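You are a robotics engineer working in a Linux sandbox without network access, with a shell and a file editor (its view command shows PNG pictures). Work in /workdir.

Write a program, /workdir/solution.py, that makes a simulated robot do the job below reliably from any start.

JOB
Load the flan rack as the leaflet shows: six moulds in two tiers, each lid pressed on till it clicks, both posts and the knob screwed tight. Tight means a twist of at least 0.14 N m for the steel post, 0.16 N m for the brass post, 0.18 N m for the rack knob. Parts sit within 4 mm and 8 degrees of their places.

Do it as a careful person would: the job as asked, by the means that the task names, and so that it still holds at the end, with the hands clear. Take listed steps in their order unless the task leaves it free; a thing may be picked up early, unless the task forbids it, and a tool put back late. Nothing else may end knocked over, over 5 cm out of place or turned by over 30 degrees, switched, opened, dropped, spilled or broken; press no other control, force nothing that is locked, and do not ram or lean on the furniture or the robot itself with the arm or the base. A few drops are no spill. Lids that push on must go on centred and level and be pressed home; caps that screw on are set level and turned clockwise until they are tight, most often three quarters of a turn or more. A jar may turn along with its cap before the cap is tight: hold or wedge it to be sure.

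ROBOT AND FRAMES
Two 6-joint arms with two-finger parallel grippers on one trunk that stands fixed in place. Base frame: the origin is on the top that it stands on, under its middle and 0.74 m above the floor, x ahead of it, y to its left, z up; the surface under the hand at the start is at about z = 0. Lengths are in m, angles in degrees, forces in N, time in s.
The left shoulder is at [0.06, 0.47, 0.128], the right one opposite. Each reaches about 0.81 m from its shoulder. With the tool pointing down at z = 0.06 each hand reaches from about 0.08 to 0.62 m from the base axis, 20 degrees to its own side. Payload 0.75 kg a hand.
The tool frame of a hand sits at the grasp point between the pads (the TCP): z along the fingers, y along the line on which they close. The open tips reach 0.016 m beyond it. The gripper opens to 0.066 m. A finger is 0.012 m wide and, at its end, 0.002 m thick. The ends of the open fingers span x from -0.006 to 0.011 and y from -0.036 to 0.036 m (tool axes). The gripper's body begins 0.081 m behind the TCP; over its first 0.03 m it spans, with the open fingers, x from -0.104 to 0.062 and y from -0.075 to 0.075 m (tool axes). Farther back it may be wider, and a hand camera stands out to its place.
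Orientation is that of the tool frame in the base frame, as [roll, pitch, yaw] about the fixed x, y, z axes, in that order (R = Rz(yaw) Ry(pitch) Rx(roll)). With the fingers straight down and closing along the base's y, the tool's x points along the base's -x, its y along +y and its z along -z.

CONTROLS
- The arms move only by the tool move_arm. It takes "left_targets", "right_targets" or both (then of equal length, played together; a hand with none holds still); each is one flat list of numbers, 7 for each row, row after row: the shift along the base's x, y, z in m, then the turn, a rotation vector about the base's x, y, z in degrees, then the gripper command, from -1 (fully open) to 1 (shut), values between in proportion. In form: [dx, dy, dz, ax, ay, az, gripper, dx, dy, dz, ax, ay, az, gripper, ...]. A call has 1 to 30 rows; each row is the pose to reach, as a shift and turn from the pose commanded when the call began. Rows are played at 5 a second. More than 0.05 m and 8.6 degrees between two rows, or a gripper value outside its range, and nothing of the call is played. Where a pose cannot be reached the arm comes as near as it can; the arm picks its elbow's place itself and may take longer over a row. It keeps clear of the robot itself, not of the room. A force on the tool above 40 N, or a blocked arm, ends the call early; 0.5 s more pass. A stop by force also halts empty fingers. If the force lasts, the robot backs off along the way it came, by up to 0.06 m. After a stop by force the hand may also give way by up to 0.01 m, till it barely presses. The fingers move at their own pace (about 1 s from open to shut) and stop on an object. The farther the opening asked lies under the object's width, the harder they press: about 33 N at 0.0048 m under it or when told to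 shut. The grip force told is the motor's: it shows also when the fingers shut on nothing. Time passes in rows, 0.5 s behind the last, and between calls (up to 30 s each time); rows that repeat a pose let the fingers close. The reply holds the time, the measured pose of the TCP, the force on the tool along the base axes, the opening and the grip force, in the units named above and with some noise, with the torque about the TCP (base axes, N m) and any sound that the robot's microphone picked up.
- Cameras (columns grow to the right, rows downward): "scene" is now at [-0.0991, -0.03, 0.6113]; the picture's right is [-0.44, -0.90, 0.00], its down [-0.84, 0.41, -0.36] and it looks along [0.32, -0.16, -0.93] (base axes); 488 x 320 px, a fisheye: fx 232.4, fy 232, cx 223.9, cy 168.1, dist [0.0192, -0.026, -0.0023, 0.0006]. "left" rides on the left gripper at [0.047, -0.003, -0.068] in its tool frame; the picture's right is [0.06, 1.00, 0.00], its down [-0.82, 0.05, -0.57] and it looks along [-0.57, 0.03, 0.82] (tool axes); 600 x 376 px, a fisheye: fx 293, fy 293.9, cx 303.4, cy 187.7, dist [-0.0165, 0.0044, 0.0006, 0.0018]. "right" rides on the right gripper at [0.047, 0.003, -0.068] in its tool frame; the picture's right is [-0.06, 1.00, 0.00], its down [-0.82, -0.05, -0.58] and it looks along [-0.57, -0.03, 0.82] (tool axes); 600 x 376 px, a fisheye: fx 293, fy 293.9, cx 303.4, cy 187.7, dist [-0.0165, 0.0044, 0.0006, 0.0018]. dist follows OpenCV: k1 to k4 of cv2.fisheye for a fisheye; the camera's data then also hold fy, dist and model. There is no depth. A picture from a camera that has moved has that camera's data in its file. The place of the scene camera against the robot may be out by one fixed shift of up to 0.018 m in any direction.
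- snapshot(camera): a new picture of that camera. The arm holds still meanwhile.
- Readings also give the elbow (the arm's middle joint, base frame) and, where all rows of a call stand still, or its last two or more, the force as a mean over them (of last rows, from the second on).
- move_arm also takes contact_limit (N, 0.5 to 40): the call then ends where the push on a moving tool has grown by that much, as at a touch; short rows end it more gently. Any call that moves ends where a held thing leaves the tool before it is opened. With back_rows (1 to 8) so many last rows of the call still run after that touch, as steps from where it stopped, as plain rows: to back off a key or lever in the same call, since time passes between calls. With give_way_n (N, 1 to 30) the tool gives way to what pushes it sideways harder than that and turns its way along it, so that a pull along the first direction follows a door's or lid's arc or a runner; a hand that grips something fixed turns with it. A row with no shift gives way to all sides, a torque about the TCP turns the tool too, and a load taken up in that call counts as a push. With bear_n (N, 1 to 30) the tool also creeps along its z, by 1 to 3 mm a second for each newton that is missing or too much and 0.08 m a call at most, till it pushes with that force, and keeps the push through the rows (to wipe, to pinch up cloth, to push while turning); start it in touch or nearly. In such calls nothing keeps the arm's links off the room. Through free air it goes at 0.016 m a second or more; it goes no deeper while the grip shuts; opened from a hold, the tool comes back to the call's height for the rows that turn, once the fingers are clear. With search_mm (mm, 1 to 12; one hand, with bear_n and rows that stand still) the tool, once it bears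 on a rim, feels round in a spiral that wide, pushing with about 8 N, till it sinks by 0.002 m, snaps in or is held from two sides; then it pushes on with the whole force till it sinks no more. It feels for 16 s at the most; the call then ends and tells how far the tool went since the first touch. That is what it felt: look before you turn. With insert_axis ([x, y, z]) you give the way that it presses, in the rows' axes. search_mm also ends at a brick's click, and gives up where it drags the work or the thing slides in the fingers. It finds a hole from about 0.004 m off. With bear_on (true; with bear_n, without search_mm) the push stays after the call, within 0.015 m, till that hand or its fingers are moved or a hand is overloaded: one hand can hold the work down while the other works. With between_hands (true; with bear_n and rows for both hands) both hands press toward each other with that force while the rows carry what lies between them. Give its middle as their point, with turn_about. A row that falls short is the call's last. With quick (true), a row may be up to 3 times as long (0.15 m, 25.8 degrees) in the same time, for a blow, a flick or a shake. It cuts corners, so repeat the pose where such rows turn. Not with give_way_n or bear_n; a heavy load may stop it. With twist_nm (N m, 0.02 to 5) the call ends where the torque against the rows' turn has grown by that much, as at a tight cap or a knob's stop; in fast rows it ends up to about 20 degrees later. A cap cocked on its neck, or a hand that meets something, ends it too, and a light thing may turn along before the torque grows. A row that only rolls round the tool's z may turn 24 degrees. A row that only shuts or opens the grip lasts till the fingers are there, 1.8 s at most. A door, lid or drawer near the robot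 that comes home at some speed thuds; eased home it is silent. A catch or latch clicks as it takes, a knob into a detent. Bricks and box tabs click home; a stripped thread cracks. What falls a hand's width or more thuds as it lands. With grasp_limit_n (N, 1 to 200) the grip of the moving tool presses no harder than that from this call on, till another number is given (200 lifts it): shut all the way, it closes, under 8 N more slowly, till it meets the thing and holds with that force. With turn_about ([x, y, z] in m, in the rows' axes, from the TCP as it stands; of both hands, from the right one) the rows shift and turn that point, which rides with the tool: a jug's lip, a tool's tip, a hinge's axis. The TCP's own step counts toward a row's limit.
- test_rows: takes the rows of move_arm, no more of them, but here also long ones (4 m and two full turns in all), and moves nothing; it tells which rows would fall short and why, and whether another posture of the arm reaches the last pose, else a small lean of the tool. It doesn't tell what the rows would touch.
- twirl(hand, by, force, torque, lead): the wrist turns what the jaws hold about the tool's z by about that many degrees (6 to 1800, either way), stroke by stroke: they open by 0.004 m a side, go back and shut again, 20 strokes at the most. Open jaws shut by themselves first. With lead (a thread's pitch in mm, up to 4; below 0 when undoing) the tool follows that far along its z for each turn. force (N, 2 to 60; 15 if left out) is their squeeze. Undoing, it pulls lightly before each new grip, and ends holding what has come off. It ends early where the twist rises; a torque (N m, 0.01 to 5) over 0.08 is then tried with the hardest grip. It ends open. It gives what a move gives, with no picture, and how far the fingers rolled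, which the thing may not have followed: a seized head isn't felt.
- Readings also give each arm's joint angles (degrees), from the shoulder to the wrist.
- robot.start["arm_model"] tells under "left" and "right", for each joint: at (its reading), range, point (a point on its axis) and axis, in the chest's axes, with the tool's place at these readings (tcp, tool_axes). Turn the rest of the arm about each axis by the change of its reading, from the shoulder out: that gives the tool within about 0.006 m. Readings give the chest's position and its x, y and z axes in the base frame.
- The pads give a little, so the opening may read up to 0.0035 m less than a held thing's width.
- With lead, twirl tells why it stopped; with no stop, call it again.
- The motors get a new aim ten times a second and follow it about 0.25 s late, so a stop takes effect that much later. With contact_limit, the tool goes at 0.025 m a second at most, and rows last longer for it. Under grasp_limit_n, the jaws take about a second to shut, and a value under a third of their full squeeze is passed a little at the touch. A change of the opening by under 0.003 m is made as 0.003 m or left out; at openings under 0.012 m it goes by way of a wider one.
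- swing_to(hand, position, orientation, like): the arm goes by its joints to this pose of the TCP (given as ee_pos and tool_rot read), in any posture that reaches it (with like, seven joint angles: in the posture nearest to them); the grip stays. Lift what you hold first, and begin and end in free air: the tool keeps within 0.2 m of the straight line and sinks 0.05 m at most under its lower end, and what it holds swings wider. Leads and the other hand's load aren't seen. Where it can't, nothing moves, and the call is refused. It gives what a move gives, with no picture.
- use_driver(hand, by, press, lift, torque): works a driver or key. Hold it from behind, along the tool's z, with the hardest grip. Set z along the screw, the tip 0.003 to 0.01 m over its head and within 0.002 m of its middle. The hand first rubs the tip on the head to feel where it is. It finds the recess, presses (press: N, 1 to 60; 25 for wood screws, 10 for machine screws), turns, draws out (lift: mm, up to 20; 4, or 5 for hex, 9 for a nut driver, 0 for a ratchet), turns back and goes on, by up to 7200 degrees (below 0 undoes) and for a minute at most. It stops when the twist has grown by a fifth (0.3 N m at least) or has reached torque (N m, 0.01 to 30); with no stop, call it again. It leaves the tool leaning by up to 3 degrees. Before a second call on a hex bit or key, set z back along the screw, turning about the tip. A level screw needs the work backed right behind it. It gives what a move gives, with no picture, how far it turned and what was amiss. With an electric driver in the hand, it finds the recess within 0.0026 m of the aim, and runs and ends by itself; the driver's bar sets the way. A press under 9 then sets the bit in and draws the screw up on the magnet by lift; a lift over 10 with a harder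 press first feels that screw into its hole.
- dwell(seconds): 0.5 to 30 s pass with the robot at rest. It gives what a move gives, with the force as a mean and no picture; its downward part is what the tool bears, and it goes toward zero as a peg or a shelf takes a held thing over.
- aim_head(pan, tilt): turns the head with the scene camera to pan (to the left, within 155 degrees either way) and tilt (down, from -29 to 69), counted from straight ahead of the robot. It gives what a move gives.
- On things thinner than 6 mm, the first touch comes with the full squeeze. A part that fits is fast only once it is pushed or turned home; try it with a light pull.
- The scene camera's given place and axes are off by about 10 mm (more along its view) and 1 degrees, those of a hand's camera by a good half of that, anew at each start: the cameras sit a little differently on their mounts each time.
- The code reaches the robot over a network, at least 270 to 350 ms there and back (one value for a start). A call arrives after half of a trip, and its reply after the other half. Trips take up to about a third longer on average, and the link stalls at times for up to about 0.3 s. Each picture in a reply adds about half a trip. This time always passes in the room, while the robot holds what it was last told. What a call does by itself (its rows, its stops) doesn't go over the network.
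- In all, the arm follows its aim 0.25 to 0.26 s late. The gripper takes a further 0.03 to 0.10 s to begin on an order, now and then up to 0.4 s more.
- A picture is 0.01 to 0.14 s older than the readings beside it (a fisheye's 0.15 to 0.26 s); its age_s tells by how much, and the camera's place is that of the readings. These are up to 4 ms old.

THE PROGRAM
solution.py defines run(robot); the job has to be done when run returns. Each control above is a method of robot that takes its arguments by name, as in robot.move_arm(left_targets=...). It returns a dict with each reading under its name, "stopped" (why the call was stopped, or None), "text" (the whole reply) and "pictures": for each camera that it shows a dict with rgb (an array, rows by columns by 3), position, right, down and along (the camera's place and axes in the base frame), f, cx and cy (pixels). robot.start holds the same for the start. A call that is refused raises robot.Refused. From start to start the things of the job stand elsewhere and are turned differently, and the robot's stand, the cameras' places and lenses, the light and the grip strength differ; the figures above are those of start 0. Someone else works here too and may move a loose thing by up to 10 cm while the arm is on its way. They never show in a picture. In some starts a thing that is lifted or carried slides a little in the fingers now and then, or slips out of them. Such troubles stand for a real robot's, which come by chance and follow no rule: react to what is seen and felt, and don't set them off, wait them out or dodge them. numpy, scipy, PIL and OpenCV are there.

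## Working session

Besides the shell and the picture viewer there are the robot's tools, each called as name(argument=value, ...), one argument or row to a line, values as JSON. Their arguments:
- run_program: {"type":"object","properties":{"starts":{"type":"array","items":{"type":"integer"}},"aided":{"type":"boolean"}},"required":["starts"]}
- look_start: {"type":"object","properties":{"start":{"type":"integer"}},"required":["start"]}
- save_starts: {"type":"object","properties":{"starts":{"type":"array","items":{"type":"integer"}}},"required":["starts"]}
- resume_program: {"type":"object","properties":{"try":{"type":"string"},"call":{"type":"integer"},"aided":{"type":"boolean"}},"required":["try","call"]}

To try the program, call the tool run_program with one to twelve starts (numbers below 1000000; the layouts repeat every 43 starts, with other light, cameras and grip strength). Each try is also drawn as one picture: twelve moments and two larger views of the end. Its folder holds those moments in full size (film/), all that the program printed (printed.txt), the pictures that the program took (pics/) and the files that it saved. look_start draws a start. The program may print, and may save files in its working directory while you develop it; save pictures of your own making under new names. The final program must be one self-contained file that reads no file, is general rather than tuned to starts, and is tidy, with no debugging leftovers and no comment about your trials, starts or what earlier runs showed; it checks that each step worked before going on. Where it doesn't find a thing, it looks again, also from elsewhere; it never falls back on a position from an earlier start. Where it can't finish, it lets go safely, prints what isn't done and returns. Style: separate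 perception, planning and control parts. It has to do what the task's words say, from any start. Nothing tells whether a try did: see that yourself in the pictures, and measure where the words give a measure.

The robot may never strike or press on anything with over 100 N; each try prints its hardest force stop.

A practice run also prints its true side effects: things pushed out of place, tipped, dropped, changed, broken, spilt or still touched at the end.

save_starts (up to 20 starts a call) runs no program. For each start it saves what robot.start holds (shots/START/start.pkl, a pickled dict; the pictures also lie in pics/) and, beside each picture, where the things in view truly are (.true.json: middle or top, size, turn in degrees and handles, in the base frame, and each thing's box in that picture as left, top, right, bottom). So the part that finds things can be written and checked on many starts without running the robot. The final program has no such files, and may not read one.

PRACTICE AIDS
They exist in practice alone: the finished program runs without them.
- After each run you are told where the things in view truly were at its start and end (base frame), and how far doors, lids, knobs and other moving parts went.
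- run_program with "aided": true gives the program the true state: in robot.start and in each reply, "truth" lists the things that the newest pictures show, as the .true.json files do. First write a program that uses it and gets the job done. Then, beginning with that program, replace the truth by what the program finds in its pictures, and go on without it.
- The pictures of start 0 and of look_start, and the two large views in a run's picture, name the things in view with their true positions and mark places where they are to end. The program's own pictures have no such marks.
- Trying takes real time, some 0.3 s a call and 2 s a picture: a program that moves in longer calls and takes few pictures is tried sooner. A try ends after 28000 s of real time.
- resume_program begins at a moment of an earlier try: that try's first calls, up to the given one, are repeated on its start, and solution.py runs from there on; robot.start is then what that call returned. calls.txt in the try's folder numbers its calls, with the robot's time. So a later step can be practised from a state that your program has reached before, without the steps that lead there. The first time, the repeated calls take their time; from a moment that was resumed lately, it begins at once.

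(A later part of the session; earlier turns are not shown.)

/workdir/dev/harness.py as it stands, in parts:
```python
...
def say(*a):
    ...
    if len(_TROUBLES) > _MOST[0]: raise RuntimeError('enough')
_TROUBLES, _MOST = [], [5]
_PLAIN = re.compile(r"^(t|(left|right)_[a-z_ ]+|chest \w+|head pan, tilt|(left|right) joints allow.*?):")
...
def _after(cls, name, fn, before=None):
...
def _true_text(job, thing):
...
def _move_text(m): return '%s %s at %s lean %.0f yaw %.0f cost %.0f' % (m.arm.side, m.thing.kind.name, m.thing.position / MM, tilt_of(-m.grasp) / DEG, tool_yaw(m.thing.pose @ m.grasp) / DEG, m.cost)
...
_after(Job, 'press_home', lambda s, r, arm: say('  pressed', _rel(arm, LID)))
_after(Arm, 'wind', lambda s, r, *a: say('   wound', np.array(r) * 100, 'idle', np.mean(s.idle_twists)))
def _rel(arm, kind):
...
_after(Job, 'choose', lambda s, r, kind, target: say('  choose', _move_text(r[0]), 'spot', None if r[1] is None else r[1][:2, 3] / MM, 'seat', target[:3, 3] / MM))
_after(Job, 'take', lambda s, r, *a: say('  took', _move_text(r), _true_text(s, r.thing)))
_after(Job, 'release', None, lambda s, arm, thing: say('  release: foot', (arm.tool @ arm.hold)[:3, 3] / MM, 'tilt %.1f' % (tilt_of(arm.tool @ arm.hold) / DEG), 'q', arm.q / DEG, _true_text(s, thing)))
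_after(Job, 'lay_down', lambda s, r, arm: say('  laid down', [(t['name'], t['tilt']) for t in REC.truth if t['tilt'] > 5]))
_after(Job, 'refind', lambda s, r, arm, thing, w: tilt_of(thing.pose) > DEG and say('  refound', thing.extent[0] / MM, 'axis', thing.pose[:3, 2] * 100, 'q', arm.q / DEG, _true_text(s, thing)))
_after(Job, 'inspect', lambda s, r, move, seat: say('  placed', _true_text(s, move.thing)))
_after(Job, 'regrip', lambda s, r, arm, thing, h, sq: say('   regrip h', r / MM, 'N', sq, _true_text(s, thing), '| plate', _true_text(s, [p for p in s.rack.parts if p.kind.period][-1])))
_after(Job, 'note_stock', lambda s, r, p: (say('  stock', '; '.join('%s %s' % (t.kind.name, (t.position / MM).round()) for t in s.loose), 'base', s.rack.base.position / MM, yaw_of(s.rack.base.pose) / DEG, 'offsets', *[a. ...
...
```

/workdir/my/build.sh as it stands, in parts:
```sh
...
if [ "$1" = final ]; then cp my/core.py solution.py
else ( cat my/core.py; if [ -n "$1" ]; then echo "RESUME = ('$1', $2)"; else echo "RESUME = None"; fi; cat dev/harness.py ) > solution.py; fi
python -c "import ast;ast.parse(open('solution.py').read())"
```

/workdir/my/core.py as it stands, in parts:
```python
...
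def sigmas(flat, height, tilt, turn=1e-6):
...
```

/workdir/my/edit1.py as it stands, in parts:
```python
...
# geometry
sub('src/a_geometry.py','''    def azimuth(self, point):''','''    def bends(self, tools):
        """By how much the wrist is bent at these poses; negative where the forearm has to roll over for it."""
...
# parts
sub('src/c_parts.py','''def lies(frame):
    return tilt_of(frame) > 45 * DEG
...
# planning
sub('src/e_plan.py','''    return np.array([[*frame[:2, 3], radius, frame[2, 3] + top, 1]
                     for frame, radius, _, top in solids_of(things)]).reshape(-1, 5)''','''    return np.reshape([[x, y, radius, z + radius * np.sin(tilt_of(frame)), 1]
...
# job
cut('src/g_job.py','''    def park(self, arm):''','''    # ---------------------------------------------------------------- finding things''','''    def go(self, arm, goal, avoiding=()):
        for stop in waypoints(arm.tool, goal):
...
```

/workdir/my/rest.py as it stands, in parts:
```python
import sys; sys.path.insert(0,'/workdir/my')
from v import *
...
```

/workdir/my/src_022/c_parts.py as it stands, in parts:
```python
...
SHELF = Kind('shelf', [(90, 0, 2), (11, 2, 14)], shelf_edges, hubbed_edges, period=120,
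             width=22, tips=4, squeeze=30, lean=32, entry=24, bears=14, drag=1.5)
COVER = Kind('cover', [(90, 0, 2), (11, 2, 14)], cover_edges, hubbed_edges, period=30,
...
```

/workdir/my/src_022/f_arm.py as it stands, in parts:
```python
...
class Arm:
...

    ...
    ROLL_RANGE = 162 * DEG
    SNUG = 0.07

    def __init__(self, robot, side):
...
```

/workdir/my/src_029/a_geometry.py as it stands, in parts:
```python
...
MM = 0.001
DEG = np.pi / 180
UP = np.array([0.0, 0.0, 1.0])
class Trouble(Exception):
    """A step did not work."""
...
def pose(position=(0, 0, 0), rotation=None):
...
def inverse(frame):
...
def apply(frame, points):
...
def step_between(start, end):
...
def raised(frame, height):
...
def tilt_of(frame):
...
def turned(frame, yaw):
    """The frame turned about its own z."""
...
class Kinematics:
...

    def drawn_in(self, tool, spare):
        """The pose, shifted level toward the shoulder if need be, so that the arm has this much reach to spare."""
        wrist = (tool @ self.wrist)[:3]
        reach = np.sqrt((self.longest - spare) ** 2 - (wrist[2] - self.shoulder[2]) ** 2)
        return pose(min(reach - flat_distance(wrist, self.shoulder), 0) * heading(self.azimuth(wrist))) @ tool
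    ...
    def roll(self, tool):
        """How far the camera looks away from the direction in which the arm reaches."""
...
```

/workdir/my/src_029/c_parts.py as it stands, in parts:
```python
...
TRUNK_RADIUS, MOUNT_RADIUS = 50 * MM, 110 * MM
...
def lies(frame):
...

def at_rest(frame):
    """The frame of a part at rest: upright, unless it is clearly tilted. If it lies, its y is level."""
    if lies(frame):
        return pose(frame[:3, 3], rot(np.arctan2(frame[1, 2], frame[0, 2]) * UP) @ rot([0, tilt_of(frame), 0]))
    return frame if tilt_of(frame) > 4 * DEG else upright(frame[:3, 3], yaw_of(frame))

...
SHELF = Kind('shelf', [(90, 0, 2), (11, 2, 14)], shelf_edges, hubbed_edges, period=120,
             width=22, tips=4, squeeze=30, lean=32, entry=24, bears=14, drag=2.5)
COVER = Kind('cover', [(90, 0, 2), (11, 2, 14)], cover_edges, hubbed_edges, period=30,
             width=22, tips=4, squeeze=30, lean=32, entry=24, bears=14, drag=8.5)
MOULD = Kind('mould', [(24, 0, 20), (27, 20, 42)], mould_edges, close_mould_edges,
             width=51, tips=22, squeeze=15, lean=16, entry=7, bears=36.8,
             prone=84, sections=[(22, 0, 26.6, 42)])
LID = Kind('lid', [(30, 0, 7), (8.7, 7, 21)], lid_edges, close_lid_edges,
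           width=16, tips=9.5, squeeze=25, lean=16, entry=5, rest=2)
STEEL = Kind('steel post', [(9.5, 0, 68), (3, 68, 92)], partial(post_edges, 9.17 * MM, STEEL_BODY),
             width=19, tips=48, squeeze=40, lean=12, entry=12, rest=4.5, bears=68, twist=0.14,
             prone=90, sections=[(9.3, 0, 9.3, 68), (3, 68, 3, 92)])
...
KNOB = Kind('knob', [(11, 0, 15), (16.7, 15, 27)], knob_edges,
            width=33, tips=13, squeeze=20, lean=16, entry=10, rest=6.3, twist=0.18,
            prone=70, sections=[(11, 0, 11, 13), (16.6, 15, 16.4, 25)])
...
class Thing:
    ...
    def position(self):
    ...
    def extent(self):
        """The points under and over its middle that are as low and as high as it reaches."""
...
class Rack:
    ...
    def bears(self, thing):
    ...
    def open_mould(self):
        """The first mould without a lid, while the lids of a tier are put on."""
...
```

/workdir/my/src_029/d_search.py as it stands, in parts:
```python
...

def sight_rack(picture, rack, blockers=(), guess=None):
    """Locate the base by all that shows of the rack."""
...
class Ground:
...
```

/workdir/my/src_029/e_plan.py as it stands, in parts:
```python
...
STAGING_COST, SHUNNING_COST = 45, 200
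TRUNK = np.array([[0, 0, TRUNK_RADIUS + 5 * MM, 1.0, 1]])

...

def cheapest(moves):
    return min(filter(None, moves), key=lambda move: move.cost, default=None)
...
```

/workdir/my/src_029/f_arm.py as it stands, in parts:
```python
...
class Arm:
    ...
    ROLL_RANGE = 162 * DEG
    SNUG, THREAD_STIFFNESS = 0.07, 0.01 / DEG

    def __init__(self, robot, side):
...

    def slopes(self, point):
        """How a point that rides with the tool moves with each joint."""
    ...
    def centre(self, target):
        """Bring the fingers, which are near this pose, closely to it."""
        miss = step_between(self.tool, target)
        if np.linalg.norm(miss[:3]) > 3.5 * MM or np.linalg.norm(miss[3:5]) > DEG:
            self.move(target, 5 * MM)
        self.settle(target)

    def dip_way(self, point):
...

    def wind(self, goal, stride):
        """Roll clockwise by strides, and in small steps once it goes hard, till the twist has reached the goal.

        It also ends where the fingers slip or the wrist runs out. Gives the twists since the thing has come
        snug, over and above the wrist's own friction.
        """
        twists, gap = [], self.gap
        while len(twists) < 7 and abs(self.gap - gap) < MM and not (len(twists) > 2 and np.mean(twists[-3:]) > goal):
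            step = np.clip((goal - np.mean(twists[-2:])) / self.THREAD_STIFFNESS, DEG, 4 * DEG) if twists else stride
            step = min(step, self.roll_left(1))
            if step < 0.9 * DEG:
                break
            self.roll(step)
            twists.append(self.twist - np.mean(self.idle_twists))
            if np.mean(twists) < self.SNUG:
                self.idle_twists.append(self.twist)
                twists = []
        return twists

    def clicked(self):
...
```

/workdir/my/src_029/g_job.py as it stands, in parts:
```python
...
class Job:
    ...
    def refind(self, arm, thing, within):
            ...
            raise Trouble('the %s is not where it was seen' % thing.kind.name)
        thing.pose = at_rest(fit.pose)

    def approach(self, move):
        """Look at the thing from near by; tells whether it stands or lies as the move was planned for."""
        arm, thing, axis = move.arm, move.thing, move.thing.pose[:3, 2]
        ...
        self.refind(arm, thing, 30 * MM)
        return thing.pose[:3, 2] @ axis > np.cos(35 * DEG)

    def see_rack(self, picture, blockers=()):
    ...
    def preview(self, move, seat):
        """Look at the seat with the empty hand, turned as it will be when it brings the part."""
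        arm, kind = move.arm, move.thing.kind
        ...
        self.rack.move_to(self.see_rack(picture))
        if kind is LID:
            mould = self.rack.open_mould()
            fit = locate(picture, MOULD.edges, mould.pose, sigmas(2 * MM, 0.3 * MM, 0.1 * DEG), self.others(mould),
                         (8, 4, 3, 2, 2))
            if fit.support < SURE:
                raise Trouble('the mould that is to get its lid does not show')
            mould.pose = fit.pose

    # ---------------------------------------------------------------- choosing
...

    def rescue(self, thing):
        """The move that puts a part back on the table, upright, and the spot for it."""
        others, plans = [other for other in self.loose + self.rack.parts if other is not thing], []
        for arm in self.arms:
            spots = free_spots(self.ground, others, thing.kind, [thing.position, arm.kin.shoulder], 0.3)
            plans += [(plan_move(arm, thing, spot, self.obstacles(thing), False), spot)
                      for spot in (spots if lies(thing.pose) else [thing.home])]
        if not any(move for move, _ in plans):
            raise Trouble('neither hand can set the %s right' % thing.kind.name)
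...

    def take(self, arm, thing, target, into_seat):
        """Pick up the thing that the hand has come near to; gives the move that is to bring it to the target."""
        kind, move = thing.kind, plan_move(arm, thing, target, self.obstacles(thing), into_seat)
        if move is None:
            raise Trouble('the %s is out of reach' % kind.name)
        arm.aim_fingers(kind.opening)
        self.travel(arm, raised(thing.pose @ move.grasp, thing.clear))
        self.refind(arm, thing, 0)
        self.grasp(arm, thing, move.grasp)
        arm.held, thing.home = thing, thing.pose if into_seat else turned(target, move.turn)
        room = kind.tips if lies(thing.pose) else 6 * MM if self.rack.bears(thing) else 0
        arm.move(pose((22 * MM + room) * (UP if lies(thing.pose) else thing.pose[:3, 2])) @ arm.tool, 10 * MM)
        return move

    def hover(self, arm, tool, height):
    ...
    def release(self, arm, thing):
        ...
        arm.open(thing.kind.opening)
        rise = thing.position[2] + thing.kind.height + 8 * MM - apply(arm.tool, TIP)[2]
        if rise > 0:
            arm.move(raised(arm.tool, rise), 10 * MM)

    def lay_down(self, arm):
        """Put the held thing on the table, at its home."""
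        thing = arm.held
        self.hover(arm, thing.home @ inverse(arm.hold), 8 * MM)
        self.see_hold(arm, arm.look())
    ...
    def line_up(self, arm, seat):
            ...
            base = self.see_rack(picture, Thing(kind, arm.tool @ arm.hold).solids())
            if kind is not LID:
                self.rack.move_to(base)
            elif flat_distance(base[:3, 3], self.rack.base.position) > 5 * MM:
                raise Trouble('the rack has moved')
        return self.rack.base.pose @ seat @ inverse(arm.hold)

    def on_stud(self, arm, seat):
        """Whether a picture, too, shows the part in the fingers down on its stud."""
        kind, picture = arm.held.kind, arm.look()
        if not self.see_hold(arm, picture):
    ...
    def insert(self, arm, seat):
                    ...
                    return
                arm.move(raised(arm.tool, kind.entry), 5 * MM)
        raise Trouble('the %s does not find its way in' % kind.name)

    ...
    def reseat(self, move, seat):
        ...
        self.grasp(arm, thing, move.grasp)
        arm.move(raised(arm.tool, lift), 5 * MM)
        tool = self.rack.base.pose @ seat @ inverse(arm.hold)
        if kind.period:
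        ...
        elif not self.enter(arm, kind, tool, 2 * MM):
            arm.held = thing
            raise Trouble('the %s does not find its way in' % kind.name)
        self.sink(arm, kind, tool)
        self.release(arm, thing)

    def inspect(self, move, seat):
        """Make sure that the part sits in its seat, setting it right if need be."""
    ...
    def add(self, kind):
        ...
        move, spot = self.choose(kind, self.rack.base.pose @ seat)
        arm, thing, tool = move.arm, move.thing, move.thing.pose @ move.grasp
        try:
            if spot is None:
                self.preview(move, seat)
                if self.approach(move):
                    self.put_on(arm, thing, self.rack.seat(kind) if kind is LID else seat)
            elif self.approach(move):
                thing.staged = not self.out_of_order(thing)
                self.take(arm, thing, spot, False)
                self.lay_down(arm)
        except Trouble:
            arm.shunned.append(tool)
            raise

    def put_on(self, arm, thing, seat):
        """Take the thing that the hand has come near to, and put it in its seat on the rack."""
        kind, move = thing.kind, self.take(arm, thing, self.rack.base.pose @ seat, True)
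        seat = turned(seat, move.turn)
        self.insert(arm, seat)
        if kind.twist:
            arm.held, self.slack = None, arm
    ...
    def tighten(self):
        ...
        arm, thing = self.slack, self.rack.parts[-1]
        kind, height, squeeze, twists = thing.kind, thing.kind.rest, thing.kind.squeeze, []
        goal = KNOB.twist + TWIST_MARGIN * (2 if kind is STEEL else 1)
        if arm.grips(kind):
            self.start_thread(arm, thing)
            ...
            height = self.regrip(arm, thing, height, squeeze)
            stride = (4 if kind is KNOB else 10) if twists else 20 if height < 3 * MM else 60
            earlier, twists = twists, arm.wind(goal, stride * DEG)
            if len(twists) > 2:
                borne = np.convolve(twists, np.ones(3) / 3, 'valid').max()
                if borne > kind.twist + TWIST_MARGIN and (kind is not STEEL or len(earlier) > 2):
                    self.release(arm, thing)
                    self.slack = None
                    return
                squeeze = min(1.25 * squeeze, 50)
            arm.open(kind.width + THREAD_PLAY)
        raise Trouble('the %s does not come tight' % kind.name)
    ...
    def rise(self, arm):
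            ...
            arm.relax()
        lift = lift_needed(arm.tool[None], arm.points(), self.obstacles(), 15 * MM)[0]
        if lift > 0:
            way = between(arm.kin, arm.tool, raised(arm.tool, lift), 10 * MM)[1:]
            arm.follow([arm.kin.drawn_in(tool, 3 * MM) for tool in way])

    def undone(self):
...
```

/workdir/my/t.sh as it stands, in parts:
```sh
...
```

```bash
cd /workdir && python my/tight.py 029 2>&1 | cut -c1-150; python my/snaps.py 029 | tail -30
```

```text
029_start44
  steel N40 20/-1 20/9 4/15 4/16 4/15 4/17 4/22 4/24 | steel  shelf 0 cover 0 base 0
  steel N50 10/10 4/20 4/25 2/24 1/25 | steel  shelf 0 cover 0 base 0
  brass N40 20/0 20/21 1/18 1/21 1/24 | steel 0 shelf 0 cover 0 base 0
  knob  N20 20/5 20/16 4/19 4/22 1/21 1/16 2/20 3/24 | steel -5 shelf -6 cover -16 base 0
  knob  N25 4/26 1/25 1/32 | steel -1 shelf -2 cover -3 base 0
029_start45
  steel N40 20/5 20/21 3/21 1/15 | steel  shelf 0 cover 0 base 0
  steel N50 10/16 4/20 4/29 1/11 4/16 4/17 4/9 | steel  shelf 0 cover 0 base 0
  brass N40 20/7 3/11 | steel 0 shelf 0 cover 0 base 0
  brass N40 10/19 1/19 1/17 3/22 1/19 1/20 1/18 | steel -1 shelf -1 cover 0 base 0
  knob  N20 20/6 20/20 1/18 2/24 1/23 | steel 0 shelf 0 cover -9 base 0
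029_start46
029_start49
029_start52
  steel N40 20/4 20/19 4/24 3/23 1/22 2/27 1/25 | steel  shelf 0 cover 0 base 0
  steel N50 10/18 4/24 3/20 2/12 4/15 4/18 4/28 | steel  shelf 0 cover 0 base 0
  brass N40 20/3 20/22 1/23 1/19 | steel 0 shelf -1 cover 0 base 0
  knob  N20 20/1 20/14 4/19 4/20 1/18 2/22 1/19 1/19 | steel 0 shelf -1 cover -9 base 0
  knob  N25 4/26 1/24 1/26 | steel -2 shelf -2 cover -4 base 0
029_start55
  steel N40 20/0 20/11 4/18 4/22 4/16 4/29 1/21 1/27 | steel  shelf 0 cover 0 base 0
  steel N50 10/24 1/21 1/20 4/23 2/17 3/24 3/26 | steel  shelf 0 cover 0 base 0
  brass N40 20/2 20/19 2/20 1/23 | steel 0 shelf 0 cover 0 base 0
  knob  N20 20/3 20/21 1/20 1/17 2/22 1/20 1/24 | steel 0 shelf -1 cover -10 base 0
029_start44 22N dz26.7 r0.0 t0 | 22N dz26.7 r0.0 t0 | 22N dz26.7 r0.0 t0 | 22N dz26.3 r0.0 t0 | 22N dz26.3 r0.0 t0 | 10N dz26.3 r0.0 t0
029_start45 22N dz26.7 r0.0 t0 | 22N dz26.7 r0.0 t0 | 22N dz26.7 r0.0 t0 | 22N dz26.3 r0.0 t0 | 10N dz26.3 r0.0 t0 | 22N dz26.4 r0.0 t0
029_start46 22N dz26.7 r0.0 t0 | 22N dz26.7 r0.0 t0 | 22N dz26.7 r0.0 t0
029_start49 
029_start52 22N dz26.7 r0.0 t0 | 22N dz26.7 r0.0 t0 | 22N dz26.7 r0.0 t0 | 22N dz26.3 r0.0 t0 | 22N dz26.3 r0.0 t0 | 22N dz26.3 r0.0 t0
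029_start55 22N dz26.7 r0.0 t0 | 22N dz26.7 r0.0 t0 | 22N dz26.7 r0.0 t0 | 22N dz26.3 r0.0 t0 | 22N dz26.3 r0.0 t0 | 22N dz26.3 r0.0 t0
```

```bash
cd /workdir && cat my/sub.py && cat > /tmp/ed1.py <<'EOF'
import sys; sys.path.insert(0,'/workdir/my')
from sub import sub
A,C,E,F,G=['/workdir/src/'+n for n in ('a_geometry.py','c_parts.py','e_plan.py','f_arm.py','g_job.py')]
sub(E,"TRUNK = np.array([[0, 0, TRUNK_RADIUS + 5 * MM, 1.0, 1]])","TRUNK = np.array([[0, 0, TRUNK_RADIUS, 0.185, 1]])")
sub(A,'''    def drawn_in(self, tool, spare):''','''    def drawn_in(self, tool, spare=0.0):''')
sub(A,"reach = np.sqrt((self.longest - spare) ** 2 - (wrist[2] - self.shoulder[2]) ** 2)","reach = np.sqrt(max((self.longest - spare) ** 2 - (wrist[2] - self.shoulder[2]) ** 2, 0))")
sub(F,'''    def slopes(self, point):''','''    def lift(self, height, way=UP, pace=10 * MM):
        """Raise the tool along this way, drawing it in toward the shoulder where the arm's reach ends."""
        tools = between(self.kin, self.tool, pose(height * way) @ self.tool, pace)[1:]
        self.follow([self.kin.drawn_in(tool) for tool in tools])

    def slopes(self, point):''')
sub(F,'''        """Bring the fingers, which are near this pose, closely to it."""
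        miss = step_between(self.tool, target)
        if np.linalg.norm(miss[:3]) > 3.5 * MM or np.linalg.norm(miss[3:5]) > DEG:
            self.move(target, 5 * MM)
        self.settle(target)
''','''        """Bring the fingers, which are near this pose, closely to it, unless something holds them off."""
        miss, rise = step_between(self.tool, target), 0.0
        if np.linalg.norm(miss[:3]) > 3.5 * MM or np.linalg.norm(miss[3:5]) > DEG:
            self.move(target, 5 * MM)
        self.settle(target)
        for _ in range(3):
            earlier, rise = rise, apply(target, TIP)[2] - apply(self.tool, TIP)[2]
            if abs(rise) < 3.5 * MM or abs(rise - earlier) < MM:
                break
            self.dip(TIP, rise, 3 * MM)
            self.settle(target)
''')
sub(F,"    SNUG, THREAD_STIFFNESS = 0.07, 0.01 / DEG\n","    SNUG = 0.07\n")
sub(F,'''    def wind(self, goal, stride):
        """Roll clockwise by strides, and in small steps once it goes hard, till the twist has reached the goal.

        It also ends where the fingers slip or the wrist runs out. Gives the twists since the thing has come
        snug, over and above the wrist's own friction.
        """
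        twists, gap = [], self.gap
        while len(twists) < 7 and abs(self.gap - gap) < MM and not (len(twists) > 2 and np.mean(twists[-3:]) > goal):
            step = np.clip((goal - np.mean(twists[-2:])) / self.THREAD_STIFFNESS, DEG, 4 * DEG) if twists else stride
            step = min(step, self.roll_left(1))
            if step < 0.9 * DEG:
                break
            self.roll(step)
            twists.append(self.twist - np.mean(self.idle_twists))
            if np.mean(twists) < self.SNUG:
                self.idle_twists.append(self.twist)
                twists = []
        return twists
''','''    def wind(self, goal, snug):
        """Roll clockwise, by small steps once the thing is snug, till its twist has reached the goal.

        It also ends where the fingers slip or the wrist runs out. Gives the twist that the thing has borne, over and
        above the wrist's own friction: the mean of the two highest readings, since the load eases off after each step.
        """
        twists, borne, gap = [], 0.0, self.gap
        while borne < goal and len(twists) < 9 and abs(self.gap - gap) < MM and self.roll_left(1) > 2 * DEG:
            self.roll(min((3 if snug or twists else 20) * DEG, self.roll_left(1)))
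            twists.append(self.twist - np.mean(self.idle_twists))
            if np.mean(twists) < self.SNUG:
                self.idle_twists.append(self.twist)
                twists = []
            borne = sum(sorted(twists)[-2:]) / 2
        return borne
''')
sub(C,'''def at_rest(frame):
    """The frame of a part at rest: upright, unless it is clearly tilted. If it lies, its y is level."""''','''def at_rest(frame, slight):
    """The frame of a part at rest: upright, if its tilt is slight. If it lies, its y is level."""''')
sub(C,"return frame if tilt_of(frame) > 4 * DEG else","return frame if tilt_of(frame) > slight else")
sub(C,"drag=2.5)","drag=1.5)")
sub(C,"drag=8.5)","drag=7.5)")
sub(G,"thing.pose = at_rest(fit.pose)","thing.pose = at_rest(fit.pose, (2 if thing.kind.period else 4) * DEG)")
sub(G,'''    def approach(self, move):
        """Look at the thing from near by; tells whether it stands or lies as the move was planned for."""''','''    def approach(self, move, target, into_seat):
        """Look at the thing from near by. Gives the move that suits what shows; None if the choice no longer holds."""''')
sub(G,'''        return thing.pose[:3, 2] @ axis > np.cos(35 * DEG)
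''','''        if thing.pose[:3, 2] @ axis < np.cos(35 * DEG):
            return None
        return plan_move(arm, thing, target, self.obstacles(thing), into_seat)
''')
sub(G,'''        """Look at the seat with the empty hand, turned as it will be when it brings the part."""''','''        """Look at the seat with the empty hand, turned as it will be when it brings the part; gives the seat as seen."""''')
sub(G,'''        if kind is LID:
            mould = self.rack.open_mould()
            fit = locate(picture, MOULD.edges, mould.pose, sigmas(2 * MM, 0.3 * MM, 0.1 * DEG), self.others(mould),
                         (8, 4, 3, 2, 2))
            if fit.support < SURE:
                raise Trouble('the mould that is to get its lid does not show')
            mould.pose = fit.pose
''','''        if kind is not LID:
            return seat
        mould = self.rack.open_mould()
        fit = sight_seated_mould(picture, mould.pose, self.others(mould))
        if fit.support < SURE:
            raise Trouble('the mould that is to get its lid does not show')
        mould.pose = fit.pose
        return self.rack.seat(kind)
''')
sub('/workdir/src/d_search.py','''def sight_rack(picture,''','''def sight_seated_mould(picture, guess, blockers):
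    """Locate a mould in its ring by its rim; where that is faint, by all that shows of it."""
    fits = [locate(picture, edges, guess, sigmas(2 * MM, 0.3 * MM, 0.1 * DEG), blockers, (8, 4, 3, 2, 2))
            for edges in (MOULD.edges, MOULD.held_edges)]
    return fits[0] if fits[0].support > 0.45 else best_fit(fits)


def sight_rack(picture,''')
sub(G,'''    def take(self, arm, thing, target, into_seat):
        """Pick up the thing that the hand has come near to; gives the move that is to bring it to the target."""
        kind, move = thing.kind, plan_move(arm, thing, target, self.obstacles(thing), into_seat)
        if move is None:
            raise Trouble('the %s is out of reach' % kind.name)
        arm.aim_fingers(kind.opening)
''','''    def take(self, move):
        """Pick up the thing that the hand has come near to."""
        arm, thing, kind = move.arm, move.thing, move.thing.kind
        arm.aim_fingers(kind.opening)
''')
sub(G,'''        arm.held, thing.home = thing, thing.pose if into_seat else turned(target, move.turn)
        room = kind.tips if lies(thing.pose) else 6 * MM if self.rack.bears(thing) else 0
        arm.move(pose((22 * MM + room) * (UP if lies(thing.pose) else thing.pose[:3, 2])) @ arm.tool, 10 * MM)
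        return move
''','''        arm.held = thing
        if lies(thing.pose):
            arm.lift(kind.tips + 22 * MM)
        else:
            arm.lift((28 if self.rack.bears(thing) else 22) * MM, thing.pose[:3, 2])
''')
sub(G,'''        rise = thing.position[2] + thing.kind.height + 8 * MM - apply(arm.tool, TIP)[2]
        if rise > 0:
            arm.move(raised(arm.tool, rise), 10 * MM)

    def lay_down(self, arm):
        """Put the held thing on the table, at its home."""
        thing = arm.held
''','''        rise = thing.extent[1, 2] + 8 * MM - apply(arm.tool, TIP)[2]
        if rise > 0:
            arm.lift(rise)

    def lay_down(self, arm):
        """Put the held thing on the table: at its home, if the way in which it sits in the fingers allows that."""
        thing = arm.held
        thing.home = plan_laying(arm, self.spots_for(thing, arm), self.obstacles())
''')
sub(G,'''        others, plans = [other for other in self.loose + self.rack.parts if other is not thing], []
        for arm in self.arms:
            spots = free_spots(self.ground, others, thing.kind, [thing.position, arm.kin.shoulder], 0.3)
            plans += [(plan_move(arm, thing, spot, self.obstacles(thing), False), spot)
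                      for spot in (spots if lies(thing.pose) else [thing.home])]
''','''        plans = [(plan_move(arm, thing, spot, self.obstacles(thing), False), spot) for arm in self.arms
                 for spot in (self.spots_for(thing, arm) if lies(thing.pose) else [thing.home])]
''')
sub(G,'''    def rescue(self, thing):''','''    def spots_for(self, thing, arm):
        """Free places on the table, near the thing and well within this arm's reach."""
        others = [other for other in self.loose + self.rack.parts if other is not thing]
        return free_spots(self.ground, others, thing.kind, [thing.position, arm.kin.shoulder], 0.3)

    def rescue(self, thing):''')
sub(G,"                arm.move(raised(arm.tool, kind.entry), 5 * MM)\n","                arm.lift(kind.entry, pace=5 * MM)\n")
sub(G,"        arm.move(raised(arm.tool, lift), 5 * MM)\n","        arm.lift(lift, pace=5 * MM)\n")
sub(G,'''        arm, thing, tool = move.arm, move.thing, move.thing.pose @ move.grasp
        try:
            if spot is None:
                self.preview(move, seat)
                if self.approach(move):
                    self.put_on(arm, thing, self.rack.seat(kind) if kind is LID else seat)
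            elif self.approach(move):
                thing.staged = not self.out_of_order(thing)
                self.take(arm, thing, spot, False)
                self.lay_down(arm)
        except Trouble:
            arm.shunned.append(tool)
            raise

    def put_on(self, arm, thing, seat):
        """Take the thing that the hand has come near to, and put it in its seat on the rack."""
        kind, move = thing.kind, self.take(arm, thing, self.rack.base.pose @ seat, True)
        seat = turned(seat, move.turn)
        self.insert(arm, seat)
''','''        tool = move.thing.pose @ move.grasp
        try:
            if spot is None:
                self.put_on(move, seat)
            else:
                self.put_ready(move, spot)
        except Trouble:
            move.arm.shunned.append(tool)
            raise

    def put_ready(self, move, spot):
        """Take the thing and stand it on this spot of the table."""
        move = self.approach(move, spot, False)
        if move is None:
            return
        move.thing.staged = not self.out_of_order(move.thing)
        self.take(move)
        move.thing.home = turned(spot, move.turn)
        self.lay_down(move.arm)

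    def put_on(self, move, seat):
        """Take the thing and put it in its seat on the rack."""
        seat = self.preview(move, seat)
        move = self.approach(move, self.rack.base.pose @ seat, True)
        if move is None:
            return
        arm, thing, kind, seat = move.arm, move.thing, move.thing.kind, turned(seat, move.turn)
        self.take(move)
        self.insert(arm, seat)
''')
sub(G,'''        kind, height, squeeze, twists = thing.kind, thing.kind.rest, thing.kind.squeeze, []
        goal = KNOB.twist + TWIST_MARGIN * (2 if kind is STEEL else 1)
''','''        kind, height, squeeze, borne = thing.kind, thing.kind.rest, thing.kind.squeeze, 0.0
        goal = KNOB.twist + TWIST_MARGIN * (3 if kind is STEEL else 1)
''')
sub(G,'''            stride = (4 if kind is KNOB else 10) if twists else 20 if height < 3 * MM else 60
            earlier, twists = twists, arm.wind(goal, stride * DEG)
            if len(twists) > 2:
                borne = np.convolve(twists, np.ones(3) / 3, 'valid').max()
                if borne > kind.twist + TWIST_MARGIN and (kind is not STEEL or len(earlier) > 2):
                    self.release(arm, thing)
                    self.slack = None
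                    return
                squeeze = min(1.25 * squeeze, 50)
''','''            earlier, borne = borne, arm.wind(goal, snug=borne > 0)
            if borne >= kind.twist + TWIST_MARGIN and (kind is not STEEL or earlier > arm.SNUG):
                self.slack = None
                self.release(arm, thing)
                return
            if borne > arm.SNUG:
                squeeze = min(1.25 * squeeze, 50)
''')
sub(G,'''        lift = lift_needed(arm.tool[None], arm.points(), self.obstacles(), 15 * MM)[0]
        if lift > 0:
            way = between(arm.kin, arm.tool, raised(arm.tool, lift), 10 * MM)[1:]
            arm.follow([arm.kin.drawn_in(tool, 3 * MM) for tool in way])
''','''        height = lift_needed(arm.tool[None], arm.points(), self.obstacles(), 15 * MM)[0]
        if height > 0:
            arm.lift(height)
''')
sub(E,'''def cheapest(moves):''','''def plan_laying(arm, spots, obstacles):
    """Where the arm can put down what it holds: at the thing's home, else upright on a spot, else on its side."""
    thing, kind, points = arm.held, arm.held.kind, hand_points(arm.held.kind.opening)
    standing = [turned(spot, turn) for spot in spots for turn in np.arange(36) * 10 * DEG]
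    lying = [frame for spot in spots if kind.prone for frame in fallen_poses(kind, spot[:3, 3])[::3]]
    for places in filter(None, ([thing.home], standing, lying)):
        tools = np.array(places) @ inverse(arm.hold)
        costs = pose_costs(arm.kin, tools, points, obstacles, 14 * MM)
        costs[(points @ tools[:, 2, :3].T + tools[:, 2, 3]).min(0) < -4 * MM] = np.inf
        if np.isfinite(costs.min()):
            return places[costs.argmin()]
    return thing.home


def cheapest(moves):''')
EOF
python /tmp/ed1.py; grep -n "home" src/*.py
```

```text
def sub(path,a,b,n=0):
    path=path if path.startswith('/') else '/workdir/'+path
    s=open(path).read(); assert s.count(a)>=1, (path,a); open(path,'w').write(s.replace(a,b) if n==0 else s.replace(a,b,n))
def cut(path,a,b,new):
    path=path if path.startswith('/') else '/workdir/'+path
    s=open(path).read(); i=s.index(a); open(path,'w').write(s[:i]+new+s[s.index(b,i):])
src/a_geometry.py:120:        self.home = pick('at') * DEG
src/a_geometry.py:131:        self.longest = self.stretch(self.forward(np.r_[self.home[:2], self.STRAIGHTEST, self.home[3:]]))
src/a_geometry.py:136:        for axis, point, angle in zip(self.axes, self.points, q - self.home):
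src/c_parts.py:186:    """A part, where it was last seen, and its home: the place on the table to which it can go back.
src/c_parts.py:192:        self.kind, self.pose, self.home, self.staged = of_kind, at, at, False
src/e_plan.py:132:    """Where the arm can put down what it holds: at the thing's home, else upright on a spot, else on its side."""
src/e_plan.py:136:    for places in filter(None, ([thing.home], standing, lying)):
src/e_plan.py:142:    return thing.home
src/g_job.py:197:                 for spot in (self.spots_for(thing, arm) if lies(thing.pose) else [thing.home])]
src/g_job.py:271:        """Put the held thing on the table: at its home, if the way in which it sits in the fingers allows that."""
src/g_job.py:273:        thing.home = plan_laying(arm, self.spots_for(thing, arm), self.obstacles())
src/g_job.py:274:        self.hover(arm, thing.home @ inverse(arm.hold), 8 * MM)
src/g_job.py:276:        tool = thing.home @ inverse(arm.hold)
src/g_job.py:279:        thing.pose = thing.home
src/g_job.py:358:    def press_home(self, arm):
src/g_job.py:439:        move.thing.home = turned(spot, move.turn)
src/g_job.py:454:            self.press_home(arm)
```

```bash
cd /workdir && cat > /tmp/ed2.py <<'EOF'
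import sys; sys.path.insert(0,'/workdir/my')
from sub import sub
G='src/g_job.py'
sub(G,'''        move.thing.staged = not self.out_of_order(move.thing)
        self.take(move)
        move.thing.home = turned(spot, move.turn)
        self.lay_down(move.arm)''','''        move.thing.staged, move.thing.home = not self.out_of_order(move.thing), turned(spot, move.turn)
        self.take(move)
        self.lay_down(move.arm)''')
sub(G,'''        self.take(move)
        self.insert(arm, seat)''','''        thing.home = thing.pose
        self.take(move)
        self.insert(arm, seat)''')
H='dev/harness.py'
sub(H,"lambda s, r, *a: say('  took', _move_text(r), _true_text(s, r.thing))","lambda s, r, m: say('  took', _move_text(m), _true_text(s, m.thing))")
sub(H,"_after(Arm, 'wind', lambda s, r, *a:","_after(Arm, 'wind', lambda s, r, *a, **k:")
sub(H,"_TROUBLES, _MOST = [], [5]","_TROUBLES, _MOST = [], [9]")
sub(H,"_after(Job, 'lay_down', lambda s, r, arm: say('  laid down', [(t['name'], t['tilt']) for t in REC.truth if t['tilt'] > 5]))","_after(Job, 'lay_down', lambda s, r, arm: say('  laid down', [(t['name'], t['tilt']) for t in REC.truth if t['tilt'] > 5]))\n_plan_laying = plan_laying\ndef plan_laying(arm, *a):\n    r = _plan_laying(arm, *a); say('  laying', 'home' if r is arm.held.home else 'ELSEWHERE', r[:3, 3] / MM, 'tilt %.0f' % (tilt_of(r) / DEG)); return r")
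EOF
python /tmp/ed2.py; cat my/dry.py; sh my/build.sh; grep -n "===\|!!" runs/029_start46/trace.txt runs/029_start49/trace.txt | cut -c1-200
```

```text
"""Dry run of planning and control against an ideal robot; perception returns its guess."""
import sys,time,pickle; sys.path.insert(0,'/workdir/my')
import core
from core import *
np.set_printoptions(precision=0,suppress=True,linewidth=200)
S=pickle.load(open('/workdir/my/stock.pkl','rb'))
KINDS={k.name:k for k in STOCK}
core.sight=lambda p,k,g,*a,**kw: Fit(g,1,99,None)
core.sight_held=lambda p,k,t,h: Fit(t@h,1,99,None)
core.sight_rack=lambda p,r,*a,**kw: Fit(r.base.pose,1,99,None)
core.likeliest_place=lambda *a: None; core.search_fallen=lambda *a: Fit(None,0,0,None)
core.locate=lambda p,e,g,*a: Fit(g,1,99,None)
Arm.wind=lambda s,*a: [1,1,1]
Arm.grips=lambda s,k: s.grip>.99
Arm.look=lambda s: None
T=[0]
def send(s,steps,aim,**o):
    T[0]+=len(steps)*.2+.9
    last=np.zeros(6)
    for st in steps:
        d=step_between(nudged(np.eye(4),last),nudged(np.eye(4),st)); last=st
        if np.linalg.norm(d[:3])>.05 or (np.linalg.norm(d[3:])>8.6*DEG and np.linalg.norm(d[:3])>1e-9): print('ROW',d[:3]/MM,d[3:]/DEG)
    assert len(steps)<=30
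    s.aim=aim; lag=s.lag(); s.q=s.q+np.sign(lag)*np.maximum(abs(lag)-s.FRICTION,0)
    s.gap=max(FULL_GAP*(1-s.grip)/2,W[0]); s.squeeze=30; s.twist=.5 if s.aim[5]*s.kin.spin>0 and len(s.idle_twists)%15==0 else 0
    pass
Arm.send=send
Arm.clicked=lambda s: True
Job.sink=lambda s,arm,kind,tool: arm.move(raised(tool,kind.rest),5*MM)
W=[0]
class R:
    class Refused(Exception): pass
def go(s,verbose):
    R.start=pickle.load(open('/workdir/shots/%d/start.pkl'%s,'rb')); job=Job(R); T[0]=0
    b,g,L=S[s]; job.rack=Rack(Thing(BASE,b)); job.ground=Ground.__new__(Ground); job.ground.__dict__=g
    job.loose=[Thing(KINDS[n],p.copy()) for n,p in L]; job.fixed=ground_obstacles(job.ground)
    for a in job.arms:
        a.aim_known=True; a.move(park_pose(a.kin))
    ch=job.choose; log=[]
    def choose(k,t):
        m,sp=ch(k,t); W[0]=k.width
        log.append('%s%s%s%.0f/%.0f'%(k.name[:2],m.arm.side[0].upper(),'*' if sp is not None else '',tilt_of(-m.grasp)/DEG,m.cost)); return m,sp
    job.choose=choose; t0=time.process_time()
    try:
        while job.undone(): job.step()
    except Trouble as e:
        log.append('TROUBLE %s'%e)
        if verbose: raise
    print(s,'cpu %.0f t %.0f'%(time.process_time()-t0,T[0]),' '.join(log),flush=True)
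if __name__=='__main__':
    for s in (map(int,sys.argv[1:]) if sys.argv[1:] else S): go(s,len(sys.argv)==2)
runs/029_start46/trace.txt:1:#0 === t 0 cpu 1 put on a mould 17
runs/029_start46/trace.txt:3:#65 === t 148 cpu 24 put on a mould 17
runs/029_start46/trace.txt:23:#94 === t 217 cpu 27 put on a mould 16
runs/029_start46/trace.txt:34:#112 === t 254 cpu 29 put on a mould 16
runs/029_start46/trace.txt:54:#140 === t 304 cpu 30 put on a mould 15
runs/029_start46/trace.txt:73:#167 === t 353 cpu 32 put on a lid 14
runs/029_start46/trace.txt:100:#203 === t 427 cpu 34 put on a lid 13
runs/029_start46/trace.txt:122:#231 === t 480 cpu 36 put on a lid 12
runs/029_start46/trace.txt:144:#256 === t 525 cpu 38 put on a steel post 11
runs/029_start46/trace.txt:153:#269 !! Trouble: the left arm was stopped: stopped in row 10 (left hand): the held thing left the tool; the commanded pose is now the measured one.
runs/029_start46/trace.txt:158:#312 === t 645 cpu 55 put on a steel post 11
runs/029_start46/trace.txt:165:#316 === t 670 cpu 64 put on a steel post 11
runs/029_start46/trace.txt:170:#319 !! Trouble: the steel post is out of reach.
runs/029_start46/trace.txt:175:#360 === t 789 cpu 90 put on a steel post 11
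runs/029_start46/trace.txt:182:#364 === t 814 cpu 99 put on a steel post 11
runs/029_start46/trace.txt:186:#367 !! Trouble: the steel post is not where it was seen.
runs/029_start46/trace.txt:191:#411 === t 934 cpu 122 put on a steel post 11
runs/029_start46/trace.txt:198:#415 === t 957 cpu 130 put on a steel post 11
runs/029_start46/trace.txt:210:#430 !! Trouble: the left arm cannot reach there.
runs/029_start46/trace.txt:213:#432 !! Trouble: the left arm cannot reach there.
runs/029_start46/trace.txt:214:#434 !! Trouble: the left arm cannot reach there.
runs/029_start49/trace.txt:1:#0 === t 0 cpu 1 put on a mould 17
runs/029_start49/trace.txt:3:#65 === t 152 cpu 25 put on a mould 17
runs/029_start49/trace.txt:14:#82 === t 202 cpu 27 put on a mould 17
runs/029_start49/trace.txt:33:#110 === t 254 cpu 29 put on a mould 16
runs/029_start49/trace.txt:52:#135 === t 303 cpu 30 put on a mould 15
runs/029_start49/trace.txt:63:#151 === t 334 cpu 32 put on a mould 15
runs/029_start49/trace.txt:69:#156 !! Trouble: the mould is not where it was seen.
runs/029_start49/trace.txt:70:#156 !! Trouble: the right arm cannot reach there.
runs/029_start49/trace.txt:71:#156 !! Trouble: the right arm cannot reach there.
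runs/029_start49/trace.txt:72:#156 !! Trouble: the right arm cannot reach there.
runs/029_start49/trace.txt:73:#156 !! Trouble: the right arm cannot reach there.
runs/029_start49/trace.txt:74:#156 !! Trouble: the right arm cannot reach there.
```

```bash
cd /workdir && sed -i 's/Arm.wind=lambda s,\*a: \[1,1,1\]/Arm.wind=lambda s,*a,**k: 1/' my/dry.py && (python my/dry.py 0 3 & python my/dry.py 5 7; wait); sh my/t.sh 029_start46 256 440 230
```

```text
5 cpu 12 t 807 moL0/0 moR12/41 moL0/0 liR0/76 liR0/76 liR0/76 stL*0/0 stR0/41 shL8/30 brR0/0 moL0/3 moL*0/0 moR0/1 moL4/17 liR0/79 liR4/90 liR16/136 coR0/5 knR0/0
0 cpu 13 t 838 moL*0/0 moR0/0 moL0/0 moL12/40 liR0/76 liR0/76 liR0/76 stL*0/0 stR0/38 shL12/48 brR0/0 moL*0/0 moR0/1 moL0/4 moL*0/0 moR0/0 liR0/76 liR0/79 liR0/87 coR0/5 knR0/0
7 cpu 12 t 831 moR12/36 moL0/0 moL4/17 liR0/76 liR0/76 liR0/76 stL*0/0 stR0/39 shL4/27 brR0/0 moL*0/0 moR0/2 moL0/1 moL*0/9 moR0/0 liR0/77 liR0/76 liR0/84 coR0/5 knR0/1075
3 cpu 14 t 892 moR16/48 moL*0/0 moR0/0 moL4/12 liR4/88 liR0/76 liR0/76 stL*0/0 stR0/39 shL*0/1 shR0/6 brR0/1 moL*0/0 moR8/47 moL*0/0 moR0/0 moL8/32 liR8/111 liR0/79 liR8/102 coR0/8 knR0/12
#256 sight_rack rack shot 256 sup 0.64 106 d [0.7 0.4 -0.5] [-0.3 -0.3 -0.4]
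#256 sight lid shot 256 sup 0.82 82 d [0.2 -0.1 -0.8] [-0.5 -0.2 -0. ]
#256 placed true [330. -39.] z 51.0 tilt 0 yaw -68.0 r 55.5 ang -1.0 dyaw -71.0 base [379. -65.] 3.0
#256 === t 525 cpu 38 put on a steel post 11
#256 choose left steel post at [314. 166. 6.] lean 0 yaw -50 cost 0 spot [216. -26.] seat [382.6 -63.4 13.9]
#259 sight steel post shot 259 sup 0.67 73 d [0.3 0.7 -0.3] [0.2 -0.1 -0. ]
#261 sight steel post shot 261 sup 0.68 75 d [0. 0. 0.2] [0.2 0.1 -0. ]
#262 settle n 0 [0.2 0.1] z 48.27 tilt [0.1 0. ] elbow 99
#265 settle n 2 [0.3 -0.3] z -1.30 tilt [-0.5 -0.4] elbow 104
#267 shut gap 18.10 N 33.00
#268 took left steel post at [314.3 168.7 5.9] lean 0 yaw -50 cost 0 true [311. 167.] z 10.0 tilt 1 yaw -94.0
#269 > move_arm stopped in row 10 (left hand): the held thing left the tool; the commanded pose is now the measured one
#269 !! Trouble: the left arm was stopped: stopped in row 10 (left hand): the held thing left the tool; the commanded pose is now the measured one.
#312 sight_rack rack shot 300 sup 0.60 255 d [1.7 -0.4 -1.3] [-0.2 -0.3 -0.2]
#312 sight_rack rack shot 304 sup 0.68 283 d [1.3 -1.6 0.2] [-0.2 -0.1 -0.1]
#312 sight_rack rack shot 281 sup 0.67 265 d [-0.9 -0.8 -0.8] [0.6 0.2 0.5]
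#312 stock cover [410. -422. 6.]; shelf [412. 282. 6.]; mould [234. 338. 6.]; mould [472. 100. 6.]; mould [224. 156. 6.]; lid [474. -240. 6.]; lid [302. -240. 6.]; lid [234. -480. 6.]; brass post [314. -308. 6.]; knob [418. -300. 
#312 === t 645 cpu 55 put on a steel post 11
#312 choose right steel post at [244. 24. 0.] lean 0 yaw 70 cost 38 spot None seat [383.9 -64.9 14.2]
#314 sight_rack rack shot 314 sup 0.62 134 d [-1.1 1.5 -0.2] [0.1 -0.2 0.3]
#314 preview seat shift [0. 0. 0.]
#316 sight steel post shot 316 sup 0.32 32 d [-2.6 -2.8 4.3] [0. -0. 0.]
#316 search_fallen steel post shot 316 sup 0.53 69 d [7.3 59.7 14. ] [83.3 -10. -1.1]
#316 refound [245.3 38.4 4.5] axis [-13. -98.6 10.6] q [69.8 36.5 52. -1. 91.7 -0.7] true [242. 33.] z -10.0 tilt 106 yaw 146.0
#316 === t 670 cpu 64 put on a steel post 11
#316 choose left steel post at [251.3 83.7 14. ] lean 58 yaw -98 cost 5 spot [6. 176.] seat [382.7 -63.4 14. ]
#319 sight steel post shot 319 sup 0.43 51 d [0.5 -5. -2.2] [1.2 -0.2 -0.1]
#319 search_fallen steel post shot 319 sup 0.62 77 d [6.8 39.3 14.5] [93.3 -11.5 -1.8]
#319 refound [245.5 32.2 9.5] axis [-14.3 -98.7 -7. ] q [73.7 49.2 44. -14.1 109.9 -28.5] true [242. 33.] z -10.0 tilt 106 yaw 146.0
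#319 !! Trouble: the steel post is out of reach.
#360 sight_rack rack shot 348 sup 0.62 276 d [2. -0.5 -1.7] [0.4 -0. -0.2]
#360 sight_rack rack shot 342 sup 0.68 219 d [2. -1.8 -0.3] [-0.4 -0. 0.4]
#360 sight_rack rack shot 329 sup 0.67 315 d [-0.1 -0.9 -2.4] [0.9 0.5 0.8]
#360 stock cover [410. -424. 6.]; shelf [412. 282. 6.]; mould [234. 338. 6.]; mould [470. 100. 6.]; mould [222. 158. 6.]; lid [304. -240. 6.]; lid [474. -240. 6.]; lid [236. -480. 6.]; brass post [314. -306. 6.]; knob [418. -300. 
#360 === t 789 cpu 90 put on a steel post 11
#360 choose right steel post at [244. 24. 0.] lean 0 yaw 70 cost 37 spot None seat [382.7 -64.5 11.6]
#362 sight_rack rack shot 362 sup 0.65 144 d [-0.2 1. 2.5] [-1. -0.5 -0.7]
#362 preview seat shift [0. 0. 0.]
#364 sight steel post shot 364 sup 0.29 30 d [-4. -2.5 0.8] [0. 0.3 -0. ]
#364 search_fallen steel post shot 364 sup 0.48 58 d [6.6 60.3 13. ] [87.2 -9.7 -0.5]
#364 refound [245.3 38.6 3.5] axis [-11.6 -99.2 3.9] q [69.7 36.2 52.2 -0.8 91.8 -0.5] true [242. 33.] z -10.0 tilt 106 yaw 146.0
#364 === t 814 cpu 99 put on a steel post 11
#364 choose right steel post at [250.6 84.3 13. ] lean 50 yaw 83 cost 97 spot [138. -216.] seat [382.5 -63.3 14.1]
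#367 sight steel post shot 367 sup 0.31 40 d [3.5 5.9 0.8] [0.4 -0.1 -0.4]
#367 search_fallen steel post shot 367 sup 0.44 57 d [11.2 72.7 11. ] [91.1 -10.2 -0.6]
#367 !! Trouble: the steel post is not where it was seen.
#411 sight_rack rack shot 399 sup 0.62 278 d [2.4 -0.7 -2.5] [0.2 -0.1 -0.3]
#411 sight_rack rack shot 380 sup 0.66 294 d [-0.5 -1.1 -1.7] [0.8 0.6 0.4]
#411 sight_rack rack shot 376 sup 0.70 277 d [1.5 -2.6 -5.1] [0.1 0.4 0.5]
#411 stock cover [410. -424. 6.]; shelf [412. 282. 6.]; mould [234. 338. 6.]; mould [470. 100. 6.]; mould [224. 156. 6.]; lid [472. -240. 6.]; lid [302. -240. 6.]; lid [236. -480. 6.]; brass post [314. -306. 6.]; knob [418. -300. 
#411 === t 934 cpu 122 put on a steel post 11
#411 choose right steel post at [242. 18. 0.] lean 0 yaw 70 cost 37 spot None seat [382.2 -64.6 12.4]
#413 sight_rack rack shot 413 sup 0.66 143 d [0.6 1. 1.6] [-0.7 -0.7 -0.4]
#413 preview seat shift [0. 0. 0.]
#415 sight steel post shot 415 sup 0.24 24 d [-3.8 -5.1 -4.4] [0. -0.2 0. ]
#415 search_fallen steel post shot 415 sup 0.49 64 d [9.3 65.7 14. ] [84.1 -13.1 1.5]
#415 refound [245. 38.3 4.6] axis [-13.8 -98.7 8.6] q [70. 35.1 54.4 -1. 91.2 -0.3] true [242. 33.] z -10.0 tilt 106 yaw 146.0
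#415 === t 957 cpu 130 put on a steel post 11
#415 choose left steel post at [251.3 83.7 14. ] lean 58 yaw -98 cost 205 spot [-18. 212.] seat [382.6 -63.3 13.9]
#418 sight steel post shot 418 sup 0.47 55 d [-0.6 -4.7 -2.4] [1.6 -0.2 1.2]
#418 search_fallen steel post shot 418 sup 0.49 61 d [5.8 41. 10. ] [90.9 -10. -0.7]
#418 refound [245.3 33.3 2.1] axis [-11.8 -99.1 5.8] q [74.1 50.1 43.2 -14.7 111. -28.3] true [242. 33.] z -10.0 tilt 106 yaw 146.0
#420 sight steel post shot 420 sup 0.50 59 d [0.3 0.7 3. ] [1.4 -0.2 -0.1]
#420 refound [245.5 34. 5.1] axis [-12. -99.2 3.4] q [74.2 53.6 42.4 -14.8 110.9 -27.3] true [242. 33.] z -10.0 tilt 106 yaw 146.0
#422 settle n 1 [1.6 -0.2] z 23.83 tilt [-0.1 0. ] elbow 41
#424 settle n 1 [0.2 0.2] z -1.49 tilt [-0.3 -0.2] elbow 44
#426 shut gap 18.10 N 32.80
#427 took left steel post at [251. 79.7 14.6] lean 58 yaw -97 cost 218 true [241. 31.] z 51.0 tilt 107 yaw 145.0
#430 sight_held steel post shot 430 sup 0.61 64 d [-1.6 9.4 2.1] [17.9 2.9 0.1]
#430 !! Trouble: the left arm cannot reach there.
#431 > move_arm left hand out of reach, approached as far as the arm can: row 11 (row 11: the arm would meet the robot's body; short by 0.003 m and 0.0 degrees)
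#432 sight_held steel post shot 432 sup 0.56 60 d [-0.3 1. 0.2] [1.2 0.4 0. ]
#432 !! Trouble: the left arm cannot reach there.
#434 !! Trouble: the left arm cannot reach there.
#434 Traceback (most recent call last):
#434 end t 1014 cpu 139
```

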